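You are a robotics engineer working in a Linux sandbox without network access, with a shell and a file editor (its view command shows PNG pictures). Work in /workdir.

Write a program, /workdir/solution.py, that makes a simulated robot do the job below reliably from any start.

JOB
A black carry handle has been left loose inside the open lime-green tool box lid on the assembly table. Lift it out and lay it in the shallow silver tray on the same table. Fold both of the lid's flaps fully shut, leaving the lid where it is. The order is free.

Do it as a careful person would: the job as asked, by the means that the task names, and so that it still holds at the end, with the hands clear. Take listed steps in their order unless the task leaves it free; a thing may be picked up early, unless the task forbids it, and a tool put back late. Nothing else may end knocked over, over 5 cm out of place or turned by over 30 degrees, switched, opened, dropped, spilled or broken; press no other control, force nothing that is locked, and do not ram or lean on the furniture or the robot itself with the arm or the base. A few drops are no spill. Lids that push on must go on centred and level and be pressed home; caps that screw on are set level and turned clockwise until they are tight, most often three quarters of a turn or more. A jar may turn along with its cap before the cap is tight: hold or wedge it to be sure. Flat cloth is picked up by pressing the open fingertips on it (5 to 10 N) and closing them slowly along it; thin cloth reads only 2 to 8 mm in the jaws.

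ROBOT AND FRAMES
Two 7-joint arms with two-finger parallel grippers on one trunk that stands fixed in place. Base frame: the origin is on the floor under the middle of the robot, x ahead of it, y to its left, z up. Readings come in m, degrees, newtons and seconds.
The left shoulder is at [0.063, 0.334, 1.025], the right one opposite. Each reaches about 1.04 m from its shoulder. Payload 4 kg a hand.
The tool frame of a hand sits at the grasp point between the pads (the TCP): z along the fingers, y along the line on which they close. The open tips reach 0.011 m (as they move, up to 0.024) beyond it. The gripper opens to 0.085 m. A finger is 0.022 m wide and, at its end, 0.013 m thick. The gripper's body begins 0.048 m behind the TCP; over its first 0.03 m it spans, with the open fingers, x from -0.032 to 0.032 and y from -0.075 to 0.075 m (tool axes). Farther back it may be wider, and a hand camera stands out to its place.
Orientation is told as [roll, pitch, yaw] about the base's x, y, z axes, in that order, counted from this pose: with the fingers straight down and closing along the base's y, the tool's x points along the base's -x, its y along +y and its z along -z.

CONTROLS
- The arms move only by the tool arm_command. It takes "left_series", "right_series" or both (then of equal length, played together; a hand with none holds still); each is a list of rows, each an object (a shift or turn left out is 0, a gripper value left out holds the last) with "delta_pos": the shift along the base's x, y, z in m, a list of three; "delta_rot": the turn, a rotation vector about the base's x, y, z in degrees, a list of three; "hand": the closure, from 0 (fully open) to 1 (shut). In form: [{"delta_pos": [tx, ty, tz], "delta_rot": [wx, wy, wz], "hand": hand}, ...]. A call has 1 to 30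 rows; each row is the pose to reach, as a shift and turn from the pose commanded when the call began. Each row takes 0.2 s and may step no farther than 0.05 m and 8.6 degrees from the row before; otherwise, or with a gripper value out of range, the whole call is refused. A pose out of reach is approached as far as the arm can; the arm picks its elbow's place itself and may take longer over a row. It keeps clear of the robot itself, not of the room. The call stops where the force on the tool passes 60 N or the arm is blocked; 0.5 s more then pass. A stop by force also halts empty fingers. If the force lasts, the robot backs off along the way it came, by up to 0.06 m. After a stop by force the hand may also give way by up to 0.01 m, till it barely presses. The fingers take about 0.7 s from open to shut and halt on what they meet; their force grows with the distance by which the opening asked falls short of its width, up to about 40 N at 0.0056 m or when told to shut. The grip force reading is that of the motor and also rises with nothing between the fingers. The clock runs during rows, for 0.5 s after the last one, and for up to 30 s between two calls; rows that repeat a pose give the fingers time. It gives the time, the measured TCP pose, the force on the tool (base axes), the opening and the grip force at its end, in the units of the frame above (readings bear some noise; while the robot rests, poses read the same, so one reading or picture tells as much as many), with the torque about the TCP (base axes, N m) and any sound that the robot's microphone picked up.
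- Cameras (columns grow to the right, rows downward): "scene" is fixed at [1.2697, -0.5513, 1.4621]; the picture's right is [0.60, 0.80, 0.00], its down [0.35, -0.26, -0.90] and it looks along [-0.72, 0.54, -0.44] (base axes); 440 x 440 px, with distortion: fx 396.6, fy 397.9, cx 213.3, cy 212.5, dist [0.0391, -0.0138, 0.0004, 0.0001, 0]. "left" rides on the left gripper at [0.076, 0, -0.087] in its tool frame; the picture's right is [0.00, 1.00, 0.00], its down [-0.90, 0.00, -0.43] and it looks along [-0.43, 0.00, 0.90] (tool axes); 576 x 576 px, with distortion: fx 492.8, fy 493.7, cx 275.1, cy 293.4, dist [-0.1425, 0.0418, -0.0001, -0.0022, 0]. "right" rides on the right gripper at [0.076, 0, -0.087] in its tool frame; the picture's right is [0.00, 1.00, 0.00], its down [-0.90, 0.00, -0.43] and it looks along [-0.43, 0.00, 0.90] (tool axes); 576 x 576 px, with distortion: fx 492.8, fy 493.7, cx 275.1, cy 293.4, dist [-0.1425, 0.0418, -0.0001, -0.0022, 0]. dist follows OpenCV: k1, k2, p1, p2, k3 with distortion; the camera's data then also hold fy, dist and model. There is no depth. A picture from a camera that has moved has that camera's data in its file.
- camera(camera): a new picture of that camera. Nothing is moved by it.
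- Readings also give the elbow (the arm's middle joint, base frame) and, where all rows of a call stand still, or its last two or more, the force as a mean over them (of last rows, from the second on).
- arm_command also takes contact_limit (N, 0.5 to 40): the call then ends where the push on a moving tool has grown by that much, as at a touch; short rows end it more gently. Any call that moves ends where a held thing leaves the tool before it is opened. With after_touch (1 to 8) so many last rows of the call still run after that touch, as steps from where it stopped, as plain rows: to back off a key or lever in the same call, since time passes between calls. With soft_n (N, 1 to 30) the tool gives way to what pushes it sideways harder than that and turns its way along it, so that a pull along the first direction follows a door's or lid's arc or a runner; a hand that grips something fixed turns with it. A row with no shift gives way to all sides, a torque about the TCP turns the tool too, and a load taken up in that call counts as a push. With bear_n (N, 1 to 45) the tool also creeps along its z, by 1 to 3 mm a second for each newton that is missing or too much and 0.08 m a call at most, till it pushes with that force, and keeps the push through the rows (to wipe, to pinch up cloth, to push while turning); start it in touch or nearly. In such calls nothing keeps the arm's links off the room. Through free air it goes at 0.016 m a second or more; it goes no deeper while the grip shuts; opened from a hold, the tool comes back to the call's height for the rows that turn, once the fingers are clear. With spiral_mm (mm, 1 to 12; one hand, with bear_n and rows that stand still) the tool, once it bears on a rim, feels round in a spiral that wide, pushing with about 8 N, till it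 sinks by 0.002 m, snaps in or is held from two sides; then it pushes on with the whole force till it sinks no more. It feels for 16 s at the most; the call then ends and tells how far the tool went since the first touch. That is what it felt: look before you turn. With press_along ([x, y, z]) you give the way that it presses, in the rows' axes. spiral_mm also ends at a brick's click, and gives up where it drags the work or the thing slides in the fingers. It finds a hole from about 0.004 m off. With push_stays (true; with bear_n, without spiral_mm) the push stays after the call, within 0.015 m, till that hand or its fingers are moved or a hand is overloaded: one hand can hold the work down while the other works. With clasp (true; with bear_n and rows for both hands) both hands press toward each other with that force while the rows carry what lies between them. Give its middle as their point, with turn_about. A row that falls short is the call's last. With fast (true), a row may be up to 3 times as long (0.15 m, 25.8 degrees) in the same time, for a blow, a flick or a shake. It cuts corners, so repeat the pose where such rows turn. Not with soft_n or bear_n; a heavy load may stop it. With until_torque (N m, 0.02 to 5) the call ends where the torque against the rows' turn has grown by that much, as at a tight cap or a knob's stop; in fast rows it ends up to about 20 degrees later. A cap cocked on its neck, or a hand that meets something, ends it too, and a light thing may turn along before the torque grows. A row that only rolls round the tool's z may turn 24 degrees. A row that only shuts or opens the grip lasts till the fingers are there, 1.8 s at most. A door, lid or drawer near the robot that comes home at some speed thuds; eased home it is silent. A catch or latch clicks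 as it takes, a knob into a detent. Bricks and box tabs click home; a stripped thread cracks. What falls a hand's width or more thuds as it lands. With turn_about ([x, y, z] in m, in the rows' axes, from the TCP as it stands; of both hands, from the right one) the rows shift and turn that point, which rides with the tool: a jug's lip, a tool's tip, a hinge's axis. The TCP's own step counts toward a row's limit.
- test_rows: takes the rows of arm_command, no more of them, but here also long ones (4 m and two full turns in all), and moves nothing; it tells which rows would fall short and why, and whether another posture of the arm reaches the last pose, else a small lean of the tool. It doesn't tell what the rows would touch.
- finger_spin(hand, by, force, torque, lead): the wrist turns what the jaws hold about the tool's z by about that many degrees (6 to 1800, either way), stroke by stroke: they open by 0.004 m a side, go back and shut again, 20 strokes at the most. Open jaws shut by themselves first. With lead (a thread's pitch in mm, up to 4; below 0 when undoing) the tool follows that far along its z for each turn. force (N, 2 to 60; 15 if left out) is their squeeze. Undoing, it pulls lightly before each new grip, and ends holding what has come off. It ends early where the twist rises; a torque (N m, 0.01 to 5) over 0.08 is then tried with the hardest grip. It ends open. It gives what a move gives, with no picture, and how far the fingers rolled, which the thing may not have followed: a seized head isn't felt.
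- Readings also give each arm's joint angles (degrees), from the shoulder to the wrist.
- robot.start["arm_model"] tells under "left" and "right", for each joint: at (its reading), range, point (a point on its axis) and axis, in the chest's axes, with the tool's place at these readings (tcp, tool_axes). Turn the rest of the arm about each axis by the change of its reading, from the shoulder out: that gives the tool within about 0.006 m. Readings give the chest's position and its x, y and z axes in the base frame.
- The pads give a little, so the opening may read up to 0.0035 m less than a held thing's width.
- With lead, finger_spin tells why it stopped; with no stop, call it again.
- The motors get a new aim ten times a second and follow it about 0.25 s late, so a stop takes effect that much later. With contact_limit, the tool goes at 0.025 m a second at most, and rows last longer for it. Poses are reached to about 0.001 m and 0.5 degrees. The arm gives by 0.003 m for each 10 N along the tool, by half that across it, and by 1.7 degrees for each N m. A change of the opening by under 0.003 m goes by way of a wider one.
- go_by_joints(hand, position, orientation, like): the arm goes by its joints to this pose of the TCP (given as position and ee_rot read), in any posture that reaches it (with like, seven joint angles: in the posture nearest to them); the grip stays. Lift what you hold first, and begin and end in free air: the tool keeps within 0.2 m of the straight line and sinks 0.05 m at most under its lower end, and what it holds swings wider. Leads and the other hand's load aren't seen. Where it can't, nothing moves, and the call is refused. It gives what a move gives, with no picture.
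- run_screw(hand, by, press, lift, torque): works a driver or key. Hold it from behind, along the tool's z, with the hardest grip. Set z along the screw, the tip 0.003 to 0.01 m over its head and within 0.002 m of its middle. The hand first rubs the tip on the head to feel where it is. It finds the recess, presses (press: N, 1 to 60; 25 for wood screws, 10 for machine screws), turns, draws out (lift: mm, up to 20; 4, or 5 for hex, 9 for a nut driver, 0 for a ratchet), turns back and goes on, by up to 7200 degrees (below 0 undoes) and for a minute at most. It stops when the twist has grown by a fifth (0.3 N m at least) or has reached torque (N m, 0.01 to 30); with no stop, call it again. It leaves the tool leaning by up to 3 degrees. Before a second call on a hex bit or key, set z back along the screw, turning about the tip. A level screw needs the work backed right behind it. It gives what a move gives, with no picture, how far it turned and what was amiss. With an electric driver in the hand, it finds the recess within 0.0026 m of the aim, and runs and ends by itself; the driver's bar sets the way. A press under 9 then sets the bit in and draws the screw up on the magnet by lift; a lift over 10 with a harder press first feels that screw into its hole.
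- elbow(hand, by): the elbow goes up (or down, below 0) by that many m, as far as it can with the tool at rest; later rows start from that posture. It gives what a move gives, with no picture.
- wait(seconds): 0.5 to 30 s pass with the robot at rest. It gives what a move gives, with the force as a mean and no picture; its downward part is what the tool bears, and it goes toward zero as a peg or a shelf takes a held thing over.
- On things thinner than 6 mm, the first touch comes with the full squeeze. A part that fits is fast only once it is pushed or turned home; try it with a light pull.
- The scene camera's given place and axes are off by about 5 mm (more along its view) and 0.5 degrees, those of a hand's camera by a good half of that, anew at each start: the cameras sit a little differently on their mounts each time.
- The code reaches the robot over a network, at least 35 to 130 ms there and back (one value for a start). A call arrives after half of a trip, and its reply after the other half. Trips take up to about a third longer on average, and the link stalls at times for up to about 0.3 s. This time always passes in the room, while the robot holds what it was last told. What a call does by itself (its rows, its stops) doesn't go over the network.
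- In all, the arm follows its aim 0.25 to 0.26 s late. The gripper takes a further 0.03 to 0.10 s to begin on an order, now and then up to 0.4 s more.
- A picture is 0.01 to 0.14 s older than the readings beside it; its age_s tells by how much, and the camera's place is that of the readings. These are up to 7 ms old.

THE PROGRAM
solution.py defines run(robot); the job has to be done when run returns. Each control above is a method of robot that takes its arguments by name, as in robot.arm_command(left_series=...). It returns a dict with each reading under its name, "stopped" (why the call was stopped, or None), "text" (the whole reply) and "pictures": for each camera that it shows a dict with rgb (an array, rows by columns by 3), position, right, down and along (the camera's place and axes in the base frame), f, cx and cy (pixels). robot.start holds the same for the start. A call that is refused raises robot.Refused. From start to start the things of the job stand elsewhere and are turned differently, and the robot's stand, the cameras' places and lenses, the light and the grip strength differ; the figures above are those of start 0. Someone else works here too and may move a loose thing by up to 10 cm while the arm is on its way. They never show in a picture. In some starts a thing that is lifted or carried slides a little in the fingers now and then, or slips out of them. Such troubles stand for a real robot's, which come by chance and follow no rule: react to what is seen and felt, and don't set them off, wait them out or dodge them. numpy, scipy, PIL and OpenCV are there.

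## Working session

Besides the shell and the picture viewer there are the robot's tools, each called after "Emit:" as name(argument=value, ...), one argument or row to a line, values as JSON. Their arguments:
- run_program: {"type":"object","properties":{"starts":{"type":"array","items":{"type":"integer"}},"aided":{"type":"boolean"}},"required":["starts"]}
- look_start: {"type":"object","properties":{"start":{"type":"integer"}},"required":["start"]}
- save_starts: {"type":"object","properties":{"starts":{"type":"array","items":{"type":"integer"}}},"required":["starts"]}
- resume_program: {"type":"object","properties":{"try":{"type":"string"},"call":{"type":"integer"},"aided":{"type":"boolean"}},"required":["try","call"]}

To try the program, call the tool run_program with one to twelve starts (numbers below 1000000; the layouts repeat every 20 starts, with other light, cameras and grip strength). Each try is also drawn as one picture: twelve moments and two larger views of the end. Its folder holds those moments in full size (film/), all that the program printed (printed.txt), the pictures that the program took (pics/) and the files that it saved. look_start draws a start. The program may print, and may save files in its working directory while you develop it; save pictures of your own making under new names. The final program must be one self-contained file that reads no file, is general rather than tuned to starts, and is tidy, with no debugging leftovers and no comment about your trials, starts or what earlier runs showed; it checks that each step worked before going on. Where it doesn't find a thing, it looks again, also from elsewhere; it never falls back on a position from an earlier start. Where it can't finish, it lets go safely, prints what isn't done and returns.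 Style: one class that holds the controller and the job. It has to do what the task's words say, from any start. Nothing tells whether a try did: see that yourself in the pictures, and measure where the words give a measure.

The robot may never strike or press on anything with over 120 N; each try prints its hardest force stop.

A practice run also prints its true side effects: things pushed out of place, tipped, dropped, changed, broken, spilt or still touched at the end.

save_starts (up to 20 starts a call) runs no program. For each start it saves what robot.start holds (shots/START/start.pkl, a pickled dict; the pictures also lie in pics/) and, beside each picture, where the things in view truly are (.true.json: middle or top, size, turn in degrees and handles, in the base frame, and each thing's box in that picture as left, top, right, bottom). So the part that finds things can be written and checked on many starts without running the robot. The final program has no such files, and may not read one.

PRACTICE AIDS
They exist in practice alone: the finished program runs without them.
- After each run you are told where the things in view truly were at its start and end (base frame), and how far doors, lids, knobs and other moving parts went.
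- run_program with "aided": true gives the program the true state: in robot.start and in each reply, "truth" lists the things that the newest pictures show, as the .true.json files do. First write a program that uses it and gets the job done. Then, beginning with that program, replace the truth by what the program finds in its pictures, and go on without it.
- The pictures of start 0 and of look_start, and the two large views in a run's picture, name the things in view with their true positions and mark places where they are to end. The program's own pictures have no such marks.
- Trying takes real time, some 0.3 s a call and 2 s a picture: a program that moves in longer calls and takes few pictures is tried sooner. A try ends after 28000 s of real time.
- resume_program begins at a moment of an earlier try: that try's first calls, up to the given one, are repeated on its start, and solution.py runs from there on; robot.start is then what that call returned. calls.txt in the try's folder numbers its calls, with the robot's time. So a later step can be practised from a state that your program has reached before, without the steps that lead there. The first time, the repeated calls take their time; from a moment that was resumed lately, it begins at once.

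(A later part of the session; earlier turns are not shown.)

```bash
cd /workdir; ls; ls dev; wc -l dev/job.py dev/job_068.py solution.py; diff dev/job_068.py dev/job.py; cat dev/mk.sh
```

```text
__pycache__
an
base.py
dev
ex1.py
ex10.py
ex11.py
ex12.py
ex2.py
ex3.py
ex4.py
ex5.py
ex6.py
ex7.py
ex8.py
ex9.py
geo.py
lg
mont.py
pics
runs
shots
solution.py
start0
tk
truth.py
v
b1.py
b10.py
b11.py
b12.py
b13.py
b14.py
b2.py
b3.py
b4.py
b5.py
b6.py
b7.py
b8.py
b9.py
core.py
ctx.py
dbg.py
dg.py
drop.py
e.py
e1.py
e43.py
e44.py
e45.py
e46.py
e47.py
e48.py
e49.py
e50.py
e51.py
e52.py
e53.py
e55.py
e56.py
e60.py
e61.py
e62.py
e63.py
e64.py
e65.py
e66.py
e67.py
e68.py
e69.py
e70.py
ed.py
f1.txt
f2.txt
fake.py
job.py
job_016.py
job_022.py
job_031.py
job_042.py
job_043.py
job_044.py
job_051.py
job_058.py
job_063.py
job_064.py
job_065.py
job_068.py
lidset.py
mk.sh
old.py
sheet.py
slips.py
slot.py
t1.py
t10.py
t11.py
t12.py
t13.py
t2.py
t20.py
t21.py
t22.py
t23.py
t24.py
t25.py
t26.py
t27.py
t28.py
t29.py
t3.py
t30.py
t31.py
t32.py
t33.py
t34.out
t34.py
t35.py
t36.py
t37.py
t38.py
t39.py
t4.py
t40.py
t41.py
t42.out
t42.py
t43.py
t44.py
t45.py
t46.py
t47.py
t5.py
t53.py
t54.py
t6.py
t60.py
t61.py
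t62.py
t63.py
t64.py
t65.py
t66.py
t67.py
t7.py
t70.py
t71.py
t71b.txt
t71c.txt
t72.py
t73.py
t8.py
t9.py
trays.json
tuck.py
viz.py
  1332 dev/job.py
  1315 dev/job_068.py
  1471 solution.py
  4118 total
103,106c103,106
< # Places to drag it by, each with the range of its z axis's upward part in which that place is uppermost.
< DRAG_SITES = [((x, 0, 0.0135), -1, 1) for x in (0, -0.035, 0.035)]
< DRAG_SITES += [((x, 0, 0.0135), -0.5, 1) for x in (-0.065, 0.065)]
< DRAG_SITES += [((x, 0, -0.0135), -1, 0.5) for x in (-0.081, 0.081)]
---
> # Places to drag it by: point, cost, and the range of its z axis's upward part in which that place is uppermost.
> DRAG_SITES = [((x, 0, 0.012), 50 * abs(x), -1, 1) for x in (0, -0.035, 0.035)]
> DRAG_SITES += [((x, 0, 0.012), 3.25, -0.5, 1) for x in (-0.065, 0.065)]
> DRAG_SITES += [((x, 0, -0.012), 8, -1, 0.5) for x in (-0.081, 0.081)]
425c425
<         self.ways_to_shift = [self.tow, self.drag]
---
>         self.ways_to_shift = [(self.plan_tow, self.tow), (self.plan_drag, self.drag)]
456c456
<         handle, expected = None, placed(self.lid, [HANDLE_SEARCH[0] + (0.97,)])[0]
---
>         handle, expected, room_made = None, placed(self.lid, [HANDLE_SEARCH[0] + (0.97,)])[0], False
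472,478c472
<             if grip_cost > 10 and self.shift_clear(handle, grip_cost):
<                 continue
<             if plan:
<                 if self.pick(plan, 0.007 + 0.002 * len(self.failed_grasps)):
<                     self.lid_is_empty = True
<                     expected = self.deliver(plan)
<             elif max(self.flaps.values()) > 45 and self.lid_is_empty:
---
>             if grip_cost > 10 and self.lid_is_empty and not room_made:
480c474,477
<             else:
---
>                 handle, room_made = None, True
>             elif grip_cost > 10 and self.shift_clear(handle, grip_cost):
>                 continue
>             elif plan is None:
481a479,481
>             elif self.pick(plan, 0.007 + 0.002 * len(self.failed_grasps)):
>                 self.lid_is_empty = True
>                 expected = self.deliver(plan)
486,488c486,491
<         hands = sorted(PARKING, key=lambda hand: hand != self.nearer_hand(handle[:3, 3]))
<         shifts, costs = self.better_places(hands[0], handle, grip_cost)
<         return len(shifts) > 0 and any(way(hand, handle, shifts, costs) for hand in hands for way in self.ways_to_shift)
---
>         shifts, costs = self.better_places(self.nearer_hand(handle[:3, 3]), handle, grip_cost)
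>         for planner, shifter in self.ways_to_shift if len(shifts) else []:
>             plans = filter(None, (planner(hand, handle, shifts, costs) for hand in PARKING))
>             if any(shifter(plan) for plan in sorted(plans, key=lambda plan: plan['cost'])):
>                 return True
>         return False
490c493
<     def tow(self, hand, handle, shifts, costs):
---
>     def tow(self, plan):
492,493c495,496
<         plan = self.plan_tow(hand, handle, shifts, costs)
<         if plan and self.pick(plan, 0.02):
---
>         hand = plan['hand']
>         if self.pick(plan, 0.02):
498c501
<         return plan is not None
---
>         return True
500,504c503,505
<     def drag(self, hand, handle, shifts, costs):
<         """Sets the shut fingertips on the handle and walks it sideways under them."""
<         path = self.plan_drag(hand, handle, shifts, costs)
<         if path is None:
<             return False
---
>     def drag(self, plan):
>         """Sets the shut fingertips on the handle and walks it sideways under them; tells whether it could try."""
>         hand, path = plan['hand'], plan['path']
509c510
<         if self.confirm_handle(hand, handle) is not None:
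---
>         if self.confirm_handle(hand, plan['handle']) is not None:
960a962,967
>     def sliding_room(self, handle, moves):
>         """The lying handle's gap after level moves. It may brush things, and overlap the model as it does now."""
>         poses = frame(0.01 * Z) @ np.concatenate([[handle], moves @ handle])
>         now, *gaps = least_gap(solids(poses, HANDLE_BOXES), self.obstacles(0), 0.002)
>         return np.array(gaps) - min(now, 0) + 0.003
> 
1064,1065c1071
<             moved = solids(frame(share * shifts + 0.01 * Z) @ handle, HANDLE_BOXES)
<             shifts = shifts[least_gap(moved, self.obstacles(0), 0.0) > -0.002]
---
>             shifts = shifts[self.sliding_room(handle, frame(share * shifts)) > 0.001]
1082c1088
<         best, _ = cheapest(costs[grasp] + shift_costs[shift], extra_cost, 500)
---
>         best, cost = cheapest(costs[grasp] + shift_costs[shift], extra_cost, 500)
1086c1092
<                 'opening': openings[grasp[best]], 'width': widths[grasp[best]]}
---
>                 'opening': openings[grasp[best]], 'width': widths[grasp[best]], 'cost': cost}
1089,1091c1095,1098
<         """Tool poses that draw the handle along, or None. They zigzag along the bar; a straight pull would tip it."""
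<         spots = np.array([spot for spot, low, high in DRAG_SITES if low <= np.clip(handle[2, 2], -1, 1) <= high])
<         sites, insets, sides, yaws, leans, pitches = grid(range(len(spots)), (-0.4, 0, 0.3, 0.6, 0.85), (0, 180),
---
>         """The best path for dragging the handle, or None. It zigzags along the bar; a straight pull would tip it."""
>         uppermost = [site for *site, low, high in DRAG_SITES if low <= np.clip(handle[2, 2], -1, 1) <= high]
>         spots, spot_costs = (np.array(column) for column in zip(*uppermost))
>         sites, insets, sides, yaws, leans, pitches = grid(range(len(spots)), (-0.6, 0, 0.45, 0.9, 1.25), (0, 180),
1093c1100
<         half_height, half_width = np.abs(handle[2, 1:3]) @ [(0.0132, 0.0075), (0.0075, 0.0132)]
---
>         half_height, half_flat = np.abs(handle[2, 1:3]) @ [(0.0132, 0.0045), (0.009, 0.009)]
1095c1102
<         contacts = placed(handle, spots[sites]) + half_height * Z - half_width * insets[:, None] * level[:, :, 1]
---
>         contacts = placed(handle, spots[sites]) + half_height * Z - half_flat * insets[:, None] * level[:, :, 1]
1100c1107,1108
<         costs = 50 * np.abs(spots[sites, 0]) + 3 * insets + (leans + np.abs(pitches)) / 10 + strain_cost(hand, tools)
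---
>         costs = spot_costs[sites] + 2 * insets + (leans + np.abs(pitches)) / 10 + strain_cost(hand, tools)
>         costs += 6 * (insets > 1)  # Pressure on the bevel beside the flat squeezes the handle away.
1104a1113,1114
>         live = np.isfinite(costs)
>         costs[live] += self.retreat_cost(hand, tools[live])
1108c1118
<             """The tool poses after a share of the way, as the hand rights itself, and the handle's poses."""
---
>             """The tool poses after a share of the way, as the hand rights itself, and the handle's moves."""
1111c1121
<             return moves @ righted @ frame(-contacts[touch]) @ tools[touch], moves @ handle
---
>             return moves @ righted @ frame(-contacts[touch]) @ tools[touch], moves
1116,1119c1126,1129
<                 poses, handles = walk(share, swing, *(option[chosen] for option in options))
<                 room = least_gap(solids(frame(0.01 * Z) @ handles, HANDLE_BOXES), self.obstacles(0), 0.002) + 0.003
<                 totals += tightness(np.minimum(self.clearance(poses, 0.0, 0.005), room), 0.005) / 3
<             return totals + strain_cost(hand, poses @ frame(-0.03 * Z))
---
>                 poses, moves = walk(share, swing, *(option[chosen] for option in options))
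>                 gaps = np.minimum(self.clearance(poses, 0.0, 0.005), self.sliding_room(handle, moves))
>                 totals += tightness(gaps, 0.005) / 3
>             return totals + self.retreat_cost(hand, poses)
1122c1132
<         best, _ = cheapest(costs[touch] + shift_costs[shift] + 40 * (stroke == 0) + 3 * righting, extra_cost, 500)
---
>         best, cost = cheapest(costs[touch] + shift_costs[shift] + 40 * (stroke == 0) + 3 * righting, extra_cost, 500)
1127c1137,1144
<         return np.array([walk(step / count, step % 2, *choice)[0][0] for step in range(count + 1)])
---
>         path = np.array([walk(step / count, step % 2, *choice)[0][0] for step in range(count + 1)])
>         return {'hand': hand, 'handle': handle, 'path': path, 'cost': cost}
> 
>     def retreat_cost(self, hand, tools):
>         """How hard it is for the shut hand to back out of poses along its fingers."""
>         near, far = (tools @ frame(-distance * Z) for distance in (0.03, 0.08))
>         hemmed_in = self.clearance(far, 0.0, 0.005) < 0.004
>         return tightness(self.clearance(near, 0.0, 0.008), 0.008) + 8 * hemmed_in + strain_cost(hand, near)
#!/bin/sh
cd /workdir/dev; cat job.py dbg.py $@ > ../solution.py; python3 -m py_compile ../solution.py
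```

```bash
cd /workdir; sed -n 1,420p dev/job.py
```

```text
"""Lay the carry handle from the tool box lid in the tray, then fold the lid's flaps shut.

The lid, the handle and the tray are found by fitting their outlines to pictures of the hand
cameras. Grasps and paths are chosen for their clearance from a box model of the work station,
which is anchored to the lid. What one hand cannot bring to the tray, it lays on the table for
the other. Lengths are in metres, angles in degrees, and poses are 4 x 4 matrices.
"""
import functools
import itertools

import cv2
import numpy as np
from scipy.optimize import minimize
from scipy.spatial.distance import cdist
from scipy.spatial.transform import Rotation

X, Y, Z = np.eye(3)

# The robot.
FINGERS_DOWN = np.diag([-1.0, 1.0, -1.0])
CAMERA_OUTWARD = np.diag([1.0, -1.0, -1.0])
LOOKING_DOWN = np.transpose([-Y, -X, -Z])
SHOULDERS = {'left': (0.063, 0.334, 1.025), 'right': (0.063, -0.334, 1.025)}
UPPER_ARM, FOREARM, WRIST = 0.42, 0.314, 0.3095
ELBOW_UP = [0, 15, 0, 70, 0, 80, 0]
PARKING = {'left': (0.45, 0.42, 1.27, 0, -25, 0), 'right': (0.47, -0.30, 1.27, 0, -30, 0)}
FULL_OPEN = 0.085
PAD_PROFILE = [(0.011, -0.0265), (0.011, 0.006), (0.0103, 0.0085), (0.0085, 0.0103), (0.006, 0.011)]
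PADS = [np.array([(sign * x, side * y, z) for x, z in PAD_PROFILE for sign in (-1, 1) for y in (0.0427, 0.0495)])
        for side in (-1, 1)]
FOCAL, IMAGE_SIZE = 480.0, 640

# The station, as boxes (x0, x1, y0, y1, z0, z1) in a frame on the floor under the lid's middle.
TABLE_TOP, TABLE_EDGE = 0.85, -0.45
HINGE_Y, HINGE_Z, TAB_RADIUS, SHUT_FLAP_TOP = 0.124, 0.986, 0.101, 0.992
DIVIDER_Y, DIVIDER_TOP = 0.0325, 0.981
LID_BOXES = [
    (-0.209, 0.209, -0.125, 0.125, 0.940, 0.949),  # floor
    (-0.209, 0.209, -0.034, 0.034, 0.940, 0.955),  # floor of the middle channel
    (-0.209, -0.183, -0.125, 0.125, 0.945, 0.989), (0.183, 0.209, -0.125, 0.125, 0.945, 0.989),  # end rims
]
LID_BOXES_EITHER_SIDE = [
    (-0.183, 0.183, 0.119, 0.130, 0.945, 0.986),  # side wall
    (-0.183, 0.183, 0.031, 0.034, 0.945, DIVIDER_TOP),  # divider
    (0.057, 0.061, 0.034, 0.118, 0.945, 0.974),  # cross wall
    (-0.096, -0.076, 0.014, 0.031, 0.945, 0.966), (0.076, 0.096, 0.014, 0.031, 0.945, 0.966),  # clips
]
FLAP_BOXES = [(-0.18, 0.18, 0, 0.09, -0.002, 0.007), (-0.021, 0.021, 0.08, TAB_RADIUS, 0, 0.007)]
STATION_BOXES = [
    (TABLE_EDGE, 0.295, -0.314, 1.40, 0.75, TABLE_TOP),
    (-0.29, 0.29, -0.20, 0.197, 0.85, 0.878),  # fixture's base plate
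    (-0.227, 0.227, -0.148, 0.148, 0.878, 0.945),  # nest
    (-0.011, 0.24, 0.194, 0.278, 0.85, 0.882), (0.04, 0.065, 0.255, 0.43, 0.87, 0.96),  # sensor bracket
    (0.215, 0.245, 0.155, 0.185, 0.878, 1.015),  # sensor post
    (-0.395, -0.36, 0.28, 0.325, 0.85, 0.895), (-0.345, -0.315, 0.32, 0.37, 0.85, 0.90),  # fittings
    (-0.358, -0.276, 0.377, 0.532, 0.85, 0.995), (0.14, 0.25, 0.41, 0.584, 0.85, 1.03),  # near press: columns
    (-0.405, -0.278, 0.357, 0.55, 0.85, 0.862), (-0.36, -0.243, 0.366, 0.542, 0.995, 1.03),  # foot, cap
    (-0.243, 0.14, 0.406, 0.502, 0.995, 1.03), (-0.137, 0.094, 0.44, 0.558, 0.995, 1.03),  # beam
    (-0.12, 0.095, 0.44, 0.55, 0.922, 0.995), (-0.056, 0.016, 0.452, 0.53, 1.03, 1.135),  # ram, cylinder
    (-0.125, -0.102, 0.478, 0.505, 1.03, 1.116), (0.058, 0.085, 0.478, 0.505, 1.03, 1.116),  # guides
    (-0.05, 0.02, 0.39, 0.452, 1.03, 1.125), (-0.13, -0.11, 0.49, 0.515, 0.85, 0.93),  # valves, spring pin
    (-0.36, -0.25, 0.93, 1.10, 0.85, 1.03), (0.13, 0.25, 0.93, 1.10, 0.85, 1.03),  # far press: columns
    (-0.25, 0.13, 0.955, 1.05, 0.995, 1.03), (-0.137, 0.111, 0.892, 1.01, 0.995, 1.03),  # beam
    (-0.125, 0.11, 0.915, 1.01, 0.922, 0.995), (-0.05, 0.035, 0.915, 1.00, 1.03, 1.135),  # ram, cylinder
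    (-0.115, 0.10, 0.94, 0.97, 1.03, 1.116),  # guides
]
STATION_BOXES_EITHER_SIDE = [
    (-0.265, 0.16, 0.163, 0.185, 0.972, 0.998), (-0.275, -0.26, 0.09, 0.20, 0.91, 1.02),  # closing rod, its disc
    (-0.39, -0.283, 0.04, 0.205, 0.85, 0.975), (-0.39, -0.283, 0.205, 0.235, 0.85, 0.93),  # its drive
    (0.15, 0.175, 0.165, 0.205, 0.878, 1.015),  # sensor post
]
LID_PLAY = 0.012
PRESS_LINES = (0.49, 0.97)
HANDOVER_SPOTS = list(itertools.product((-0.16, -0.19, -0.13), (0.31, 0.295, 0.325)))
TRAY_SEARCH = [(-0.15, 0.745), (-0.30, 0.75), (0.02, 0.74), (-0.20, 0.95), (-0.20, 0.32)]
HANDLE_SEARCH = [(-0.06, 0.07), (-0.16, 0.28), (-0.15, 0.74), (-0.06, -0.07), (0.10, 0.07), (-0.05, 0.22),
                 (-0.30, 0.20), (0.10, 0.32), (-0.22, 0.48), (-0.32, 0.66), (0.05, 0.70), (-0.06, -0.22)]

# The tray.
TRAY_HALF, TRAY_FLOOR, TRAY_RIM = (0.112, 0.057), 0.854, 0.866

# The handle: x along the bar, z from the feet to the bar.
BAR_SECTION = [(0.0117, 0.007), (0.0117, 0.0166), (0.009, 0.0193), (0.009, 0.0042)]
LEG_PROFILE = [(0.0617, 0.005), (0.073, -0.021), (0.090, -0.021), (0.0937, -0.0173), (0.084, 0.0114), (0.075, 0.0163)]
HANDLE_PARTS = (
    [np.array([(x, side * y, z) for x in (-0.0707, 0.0707) for side in (-1, 1) for y, z in BAR_SECTION])]
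    + [np.array([(end * x, y, z) for x, z in LEG_PROFILE for y in (-0.0105, 0.0105)]) for end in (-1, 1)])
HANDLE_BOXES = [(-0.084, 0.084, -0.0132, 0.0132, 0.005, 0.021),
                (-0.094, -0.066, -0.0135, 0.0135, -0.021, 0.012), (0.066, 0.094, -0.0135, 0.0135, -0.021, 0.012)]
HANDLE_POINTS = np.array([point for box in HANDLE_BOXES for point in itertools.product(box[:2], box[2:4], box[4:])])
BAR_MIDDLE, BAR_BOX = np.array([0, 0, 0.0135]), (-0.0707, 0.0707, -0.0117, 0.0117, 0.0055, 0.0193)
LEG_MIDDLE, LEG_SLANT, LEG_BOX = (0.0774, 0, -0.004), 22, (-0.0109, 0.0109, -0.0105, 0.0105, -0.014, 0.014)
# Places to grip it: middle, half section (two vectors), cost, and whether it has to lie on its back for that.
GRIP_SITES = [((x, 0, 0.0135), (0.0132 * Y, 0.0075 * Z), cost, False)
              for x, cost in ((0, 0), (-0.03, 1.5), (0.03, 1.5), (-0.056, 7), (0.056, 7))]
for _end in (-1, 1):
    _along, _across = np.array([(_end * 0.375, 0, -0.927), (_end * 0.927, 0, 0.375)]) * 0.0105
    GRIP_SITES += [((_end * 0.079, 0, -0.011), (0.0105 * Y, _across), 5, False),
                   ((_end * 0.079, 0, -0.011), (_across, _along), 5, True),
                   ((_end * 0.081, 0, -0.011), (0.0135 * Y, 0.01 * Z), 7, True)]
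# How far the fingertips may reach over it. The deeper, the farther it can slide without falling.
GRIP_DEPTHS, DEPTH_COSTS = (0.006, 0.009, 0.013, 0.018, 0.022, 0.027, 0.033), (10, 7.2, 5.2, 3.2, 1.8, 0.7, 0)
# Places to drag it by: point, cost, and the range of its z axis's upward part in which that place is uppermost.
DRAG_SITES = [((x, 0, 0.012), 50 * abs(x), -1, 1) for x in (0, -0.035, 0.035)]
DRAG_SITES += [((x, 0, 0.012), 3.25, -0.5, 1) for x in (-0.065, 0.065)]
DRAG_SITES += [((x, 0, -0.012), 8, -1, 0.5) for x in (-0.081, 0.081)]
# Level shifts, along and across the bar, that may bring it into the open.
SHIFTS = np.array([(length * np.cos(angle), length * np.sin(angle), 0)
                   for length in (0.008, 0.014, 0.024, 0.038, 0.07, 0.11) for angle in np.radians(range(0, 360, 45))])
STANDOFF = 0.05


def frame(position=(0, 0, 0), axes=np.eye(3)):
    position, axes = np.asarray(position, float), np.asarray(axes, float)
    result = np.zeros(np.broadcast_shapes(position.shape[:-1], axes.shape[:-2]) + (4, 4))
    result[..., :3, :3], result[..., :3, 3], result[..., 3, 3] = axes, position, 1
    return result


def turn(axis, degrees=1.0):
    vector = np.asarray(axis, float) * np.radians(degrees)[..., None]
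    return Rotation.from_rotvec(vector.reshape(-1, 3)).as_matrix().reshape(vector.shape + (3,))


def placed(pose, points):
    return np.asarray(points, float) @ pose[..., :3, :3].swapaxes(-1, -2) + pose[..., None, :3, 3]


def unit(vectors):
    return vectors / np.maximum(np.linalg.norm(vectors, axis=-1, keepdims=True), 1e-9)


def angle_between(a, b):
    return np.degrees(np.arccos(np.clip((unit(a) * unit(b)).sum(axis=-1), -1, 1)))


def heading(pose):
    return np.degrees(np.arctan2(pose[1, 0], pose[0, 0]))


def grid(*ranges):
    """Every combination of the given values, one flat array for each."""
    return [values.ravel() for values in np.meshgrid(*ranges, indexing='ij')]


def coordinates(tool):
    """A tool pose as position, yaw, pitch and roll. Lines in these never pass the wrist's stop."""
    return np.r_[tool[:3, 3], Rotation.from_matrix(tool[:3, :3] @ CAMERA_OUTWARD).as_euler('zyx', degrees=True)]


def tool_at(values):
    values = np.asarray(values, float)
    turned = Rotation.from_euler('zyx', values[..., 3:], degrees=True).as_matrix()
    return frame(values[..., :3], turned @ CAMERA_OUTWARD)


def line_through(points, step):
    """Evenly spaced coordinates along the given ones, and the length; a degree counts as 5 mm."""
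    points = np.array(points, float)
    moves = np.diff(points, axis=0)
    lengths = np.maximum(np.linalg.norm(moves[:, :3], axis=1), 0.005 * np.abs(moves[:, 3:]).sum(axis=1))
    along = np.r_[0, np.cumsum(lengths)]
    stations = np.linspace(0, along[-1], int(along[-1] / step) + 2)
    return np.transpose([np.interp(stations, along, column) for column in points.T]), along[-1]


def corners(box):
    return np.array(list(itertools.product(box[0:2], box[2:4], box[4:6])), float)


def mirrored(boxes):
    return list(boxes) + [(x0, x1, -y1, -y0, z0, z1) for x0, x1, y0, y1, z0, z1 in boxes]


def solids(pose, boxes):
    """Boxes given in the frame of a pose, as their own middle poses and half sizes."""
    boxes = np.asarray(boxes, float)
    poses = pose[..., None, :, :] @ frame((boxes[..., 1::2] + boxes[..., 0::2]) / 2)
    return poses, np.broadcast_to((boxes[..., 1::2] - boxes[..., 0::2]) / 2, poses.shape[:-2] + (3,))


def joined(groups):
    return np.concatenate([g[0] for g in groups], axis=-3), np.concatenate([g[1] for g in groups], axis=-2)


def least_gap(moving, fixed, far):
    """For each set of moving solids its distance from the fixed ones (by separating axes), up to far."""
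    (poses, halves), (fixed_poses, fixed_halves) = moving, fixed
    gaps, radii = np.full(len(poses), far), np.linalg.norm(halves, axis=-1)
    for fixed_pose, fixed_half in zip(fixed_poses, fixed_halves):
        middles = (poses[..., :3, 3] - fixed_pose[:3, 3]) @ fixed_pose[:3, :3]
        rough = np.linalg.norm(np.maximum(np.abs(middles) - fixed_half, 0), axis=-1) - radii
        near = np.nonzero(rough < far)
        if not len(near[0]):
            continue
        own = poses[near][:, :3, :3].swapaxes(1, 2) @ fixed_pose[:3, :3]
        crossed = np.cross(own[:, :, None], np.eye(3)).reshape(-1, 9, 3)
        axes = unit(np.concatenate([own, np.broadcast_to(np.eye(3), own.shape), crossed + 1e-6], axis=1))
        apart = (np.abs(axes @ middles[near][..., None]) - np.abs(axes @ own.swapaxes(1, 2)) @ halves[near][..., None])
        np.minimum.at(gaps, near[0], (apart[..., 0] - np.abs(axes) @ fixed_half).max(axis=1))
    return gaps


def cheapest(costs, extra_cost, batch):
    """Index and total of the cheapest candidate. The dear, never negative extra cost is worked out only as needed."""
    best, total, order = None, np.inf, np.argsort(costs)
    for start in range(0, len(order), batch):
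        chosen = order[start:start + batch]
        chosen = chosen[costs[chosen] < total]
        if not len(chosen):
            break
        totals = costs[chosen] + extra_cost(chosen)
        if totals.min() < total:
            best, total = chosen[np.argmin(totals)], totals.min()
    return best, total


def tightness(gaps, wanted):
    """The cost of a gap that is narrower than wanted; without a gap it is infinite."""
    return np.where(gaps > 0, 8 * np.maximum(1 - gaps / wanted, 0) ** 2, np.inf)


def fingertip(width):
    """How far the fingertips reach beyond the TCP at an opening."""
    return np.sqrt(0.05715 ** 2 - (np.asarray(width) / 2 - 0.0049) ** 2) - 0.032


def gripper_boxes(width):
    """The hand in its tool frame: fingers, knuckles and links first, then body, camera and wrist."""
    half = np.asarray(width, float) / 2
    knuckle = np.interp(2 * half, [0, 0.028, 0.04, 0.07, 0.085], [-0.0025, -0.0085, -0.0126, -0.0265, -0.039])
    boxes = mirrored([(-0.011, 0.011, half, half + 0.0135, -0.04, fingertip(width)),
                      (-0.014, 0.014, half + 0.026, half + 0.032, knuckle - 0.02, knuckle),
                      (-0.014, 0.014, half + 0.026, half + 0.0375, knuckle - 0.02, knuckle - 0.006)])
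    boxes += [(-0.0195, 0.0195, -half - 0.028, half + 0.028, -0.08, np.minimum(-0.019, knuckle - 0.006)),
              (-0.032, 0.032, -0.04, 0.04, -0.08, -0.048), (-0.052, 0.052, -0.052, 0.052, -0.17, -0.079),
              (0.04, 0.10, -0.035, 0.035, -0.125, -0.068), (0, 0.076, -0.057, 0.057, -0.175, -0.125),
              (-0.045, 0.045, -0.045, 0.045, -0.29, -0.17), (-0.06, 0.06, -0.06, 0.06, -0.37, -0.29)]
    return np.stack([np.stack(np.broadcast_arrays(half, *box)[1:], axis=-1) for box in boxes], axis=-2)


def strain(hand, tools):
    """How far poses lie beyond the arm's comfortable reach, bend and twist; below zero within them."""
    fingers = tools[..., :3, 2]
    wrist = tools[..., :3, 3] - WRIST * fingers - SHOULDERS[hand]
    span, outward = np.linalg.norm(wrist, axis=-1, keepdims=True), unit(wrist)
    to_elbow = (UPPER_ARM ** 2 - FOREARM ** 2 + span ** 2) / (2 * span)
    rise = np.sqrt(np.maximum(UPPER_ARM ** 2 - to_elbow ** 2, 0))
    forearm = wrist - to_elbow * outward - rise * unit(Z - outward * outward[..., 2:])
    across = forearm - fingers * (forearm * fingers).sum(axis=-1, keepdims=True)
    return np.max([(span[..., 0] - 0.712) / 0.1, (0.3 - span[..., 0]) / 0.1,
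                   (angle_between(forearm, fingers) - 111) / 50, (angle_between(fingers, -Z) - 58) / 50,
                   (angle_between(across, tools[..., :3, 0]) - 135) / 50,
                   (angle_between(tools[..., :3, 0] * (1, 1, 0), X) - 150) / 50], axis=0)


def strain_cost(hand, tools):
    strains = strain(hand, tools)
    return np.where(strains > 0, np.inf, 5 * np.maximum(strains + 0.15, 0))


def flap_frame(side, angle):
    """The frame of a flap: x along its hinge, y toward its tab, z out of its outer face."""
    return frame((0, side * HINGE_Y, HINGE_Z), turn(X, -side * angle) @ np.diag([-side, -side, 1]))


def lid_parts(values):
    """The lid as convex parts, from its x, y, yaw and the angles of its left and right flap."""
    parts = [corners((-0.2075, 0.2075, -0.125, 0.125, 0.95, 0.988)),
             corners((-0.18, 0.18, -0.1285, 0.1285, 0.95, 0.984))]
    for side, angle in ((1, values[3]), (-1, values[4])):
        profile = ((-0.176, 0), (0.176, 0), (0.176, 0.088), (-0.155, 0.088), (-0.176, 0.067))
        plate = [(-side * x, y, z) for x, y in profile for z in (-0.002, 0.0055)]
        tab = corners((-0.02, 0.02, 0.08, 0.099, 0.002, 0.006))
        parts += [placed(flap_frame(side, angle), part) for part in (plate, tab)]
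    return [placed(frame((values[0], values[1], 0), turn(Z, values[2])), part) for part in parts]


def resting(spots, roll, pitch=0.0):
    """Poses of the handle that touch the given poses of a floor, rolled about the bar and tilted."""
    axes = turn(Y, pitch) @ turn(X, roll)
    return spots @ frame(-(axes[..., 2, :] @ HANDLE_POINTS.T).min(axis=-1)[..., None] * Z, axes)


def same_place(earlier, handle):
    """Whether two sightings show the handle's ends at the same places."""
    ends = np.outer((-0.08, 0.08), X)
    return earlier is not None and cdist(placed(earlier, ends), placed(handle, ends)).min(axis=1).max() < 0.007


def project(view, points):
    local = (np.asarray(points) - view['camera'][:3, 3]) @ view['camera'][:3, :3]
    return FOCAL * local[..., :2] / np.maximum(local[..., 2:], 0.01) + IMAGE_SIZE / 2


def on_plane(view, pixel, height):
    ray = view['camera'][:3, :3] @ np.r_[(np.asarray(pixel) - IMAGE_SIZE / 2) / FOCAL, 1]
    return view['camera'][:3, 3] + ray * (height - view['camera'][2, 3]) / ray[2]


def sample(image, pixels):
    pixels = np.asarray(pixels, np.float32)
    if not pixels.size:
        return np.zeros(pixels.shape[:-1], np.float32)
    return cv2.remap(image, pixels[..., 0], pixels[..., 1], cv2.INTER_LINEAR)


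def silhouette(view, parts):
    mask = np.zeros((IMAGE_SIZE, IMAGE_SIZE), np.uint8)
    for part in parts:
        cv2.fillConvexPoly(mask, cv2.convexHull(np.int32(project(view, part) * 16)), 1, shift=4)
    return mask.astype(np.float32)


def hidden(eyes, points, screens):
    """Whether the lines of sight to the points pass through one of the solids."""
    poses, halves = screens
    eyes, points = np.broadcast_arrays(eyes, points + 0.006 * unit(eyes - points))
    start, end = (placed(np.linalg.inv(poses), p) for p in (eyes, points))
    with np.errstate(divide='ignore', invalid='ignore'):
        low, high = np.sort([(sign * halves[:, None] - start) / (end - start) for sign in (-1, 1)], axis=0)
    return (np.maximum(low.max(axis=-1), 0) < np.minimum(high.min(axis=-1), 1)).any(axis=0)


def outline(view, parts, screens):
    """Visible points on the outline of convex parts, as weights of their vertices, and outward normals."""
    vertices = np.vstack(parts)
    flat, pick = project(view, vertices), np.eye(len(vertices))
    weights, normals, start = [], [], 0
    for part in parts:
        hull = start + cv2.convexHull(np.float32(flat[start:start + len(part)]), returnPoints=False)[:, 0]
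        start += len(part)
        for a, b in zip(hull, np.roll(hull, -1)):
            run = flat[b] - flat[a]
            count = min(round(np.hypot(*run) / 4), 150)
            share = (np.arange(count)[:, None] + 0.5) / max(count, 1)
            weights.append(pick[a] * (1 - share) + pick[b] * share)
            normals += [(run[1], -run[0])] * count
    weights, normals = np.vstack(weights), unit(np.reshape(normals, (-1, 2)))
    probes = project(view, weights @ vertices)[:, None] + normals[:, None] * np.array([[-3], [2.5]])
    keep = (sample(silhouette(view, parts), probes)[:, 1] < 0.5) & (sample(view['free'], probes).min(axis=1) > 0.5)
    if screens is not None:
        keep[keep] = ~hidden(view['camera'][:3, 3], weights[keep] @ vertices, screens)
    return weights[keep], normals[keep]


def edge_offsets(image, pixels, normals, reach):
    """How far along each normal the image falls off most steeply, and by how much."""
    offsets = np.arange(-reach - 2, reach + 3)
    profile = sample(image, pixels[:, None] + normals[:, None] * offsets[:, None])
    drop = profile[:, :-2] - profile[:, 2:]
    best = 1 + np.argmax((drop * np.exp(-0.5 * (offsets[1:-1] / reach) ** 2))[:, 1:-1], axis=1)
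    before, peak, after = (drop[np.arange(len(best)), best + k] for k in (-1, 0, 1))
    fraction = np.clip(0.5 * (after - before) / np.maximum(2 * peak - before - after, 1e-6), -1, 1)
    return offsets[best + 1] + fraction, peak


def fit_outline(views, feature, shape, guess, spread, reaches, screens=None):
    """Fits shape(values) to the edges of a feature image; gives the values and the share of the outline on edges."""
    guess, spread = np.array(guess, float), np.array(spread, float)
    values = guess.copy()
    for reach in reaches:
        parts = shape(values)
        variants = [np.vstack(parts)] + [np.vstack(shape(values + step)) for step in np.diag(spread / 1000)]
        rows = []
        for view in views:
            weights, normals = outline(view, parts, screens)
            pixels, *nudged = (project(view, weights @ vertices) for vertices in variants)
            slopes = [1000 * ((moved - pixels) * normals).sum(axis=1) for moved in nudged]
            rows.append(np.transpose([*edge_offsets(view[feature], pixels, normals, reach), *slopes]))
        rows = np.vstack(rows)
        if len(rows) < 25:
            return guess, 0.0
        miss, strength, slope = rows[:, 0], np.clip(rows[:, 1] / 0.2 - 0.5, 0, 1), rows[:, 2:]
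        step = np.zeros(len(values))
        for _ in range(4):
            weight = strength / (1 + (4 * (miss - slope @ step) / reach) ** 2) / (2 + reach)
            step = np.linalg.solve(slope.T * weight @ slope + np.eye(len(values)),
                                   slope.T @ (weight * miss) + (guess - values) / spread)
        values += step * spread
    on_edge = np.minimum(2 * strength, 1) * np.exp(-(1.5 * miss / reach) ** 2)
    leverage = (slope @ np.linalg.inv(slope.T @ slope + 10 * np.eye(len(values))) * slope).sum(axis=1)
    return values, np.average(on_edge, weights=leverage + 0.5 * leverage.mean())


def scan(view, image, height, strips, score, step, yaws):
    """Slides and turns a pattern of strips (x, y, length, width) over a level plane; gives (score, pose), best first.

    score gets each strip's mean of the image, which is NaN where the strip is mostly out of sight.
    """
    middle, count = on_plane(view, (IMAGE_SIZE / 2,) * 2, height), int(0.4 / step)
    square = np.float32([(0, 0), (2, 0), (2, 2), (0, 2)]) * count
    layers, found = np.dstack([image * view['free'], view['free']]), []
    for yaw in yaws:
        plane = frame(middle, turn(Z, yaw))
        pixels = project(view, placed(plane, np.c_[(square - count) * step, np.zeros(4)]))
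        top = cv2.warpPerspective(layers, cv2.getPerspectiveTransform(np.float32(pixels), square), (2 * count,) * 2)
        sums = {size: cv2.blur(top, tuple(int(s / step) | 1 for s in size)) for size in {strip[2:] for strip in strips}}
        means = {size: np.where(s[..., 1] > 0.5, s[..., 0] / (s[..., 1] + 1e-6), np.nan) for size, s in sums.items()}
        shifted = [np.roll(means[length, width], (-round(y / step), -round(x / step)), (0, 1))
                   for x, y, length, width in strips]
        scores = np.nan_to_num(score(np.array(shifted)), nan=-1)
        for _ in range(3):
            _, value, _, peak = cv2.minMaxLoc(scores)
            found.append((value, plane @ frame(np.r_[(np.array(peak) - count) * step, 0])))
            cv2.circle(scores, peak, int(0.05 / step), -1, -1)
    return sorted(found, key=lambda item: -item[0])


class ToolBoxJob:
    """The controller of both arms, and the job that it does with them."""

    def __init__(self, robot):
        self.robot = robot
        self.state = dict(robot.start)
        self.mounts = {hand: np.linalg.inv(self.tool(hand)) @ self.stated_camera(robot.start['pictures'][hand])
                       for hand in PARKING}
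        self.station = self.lid = self.tray = None
        self.flaps = {1: 90.0, -1: 90.0}
        self.lid_is_empty = False
```

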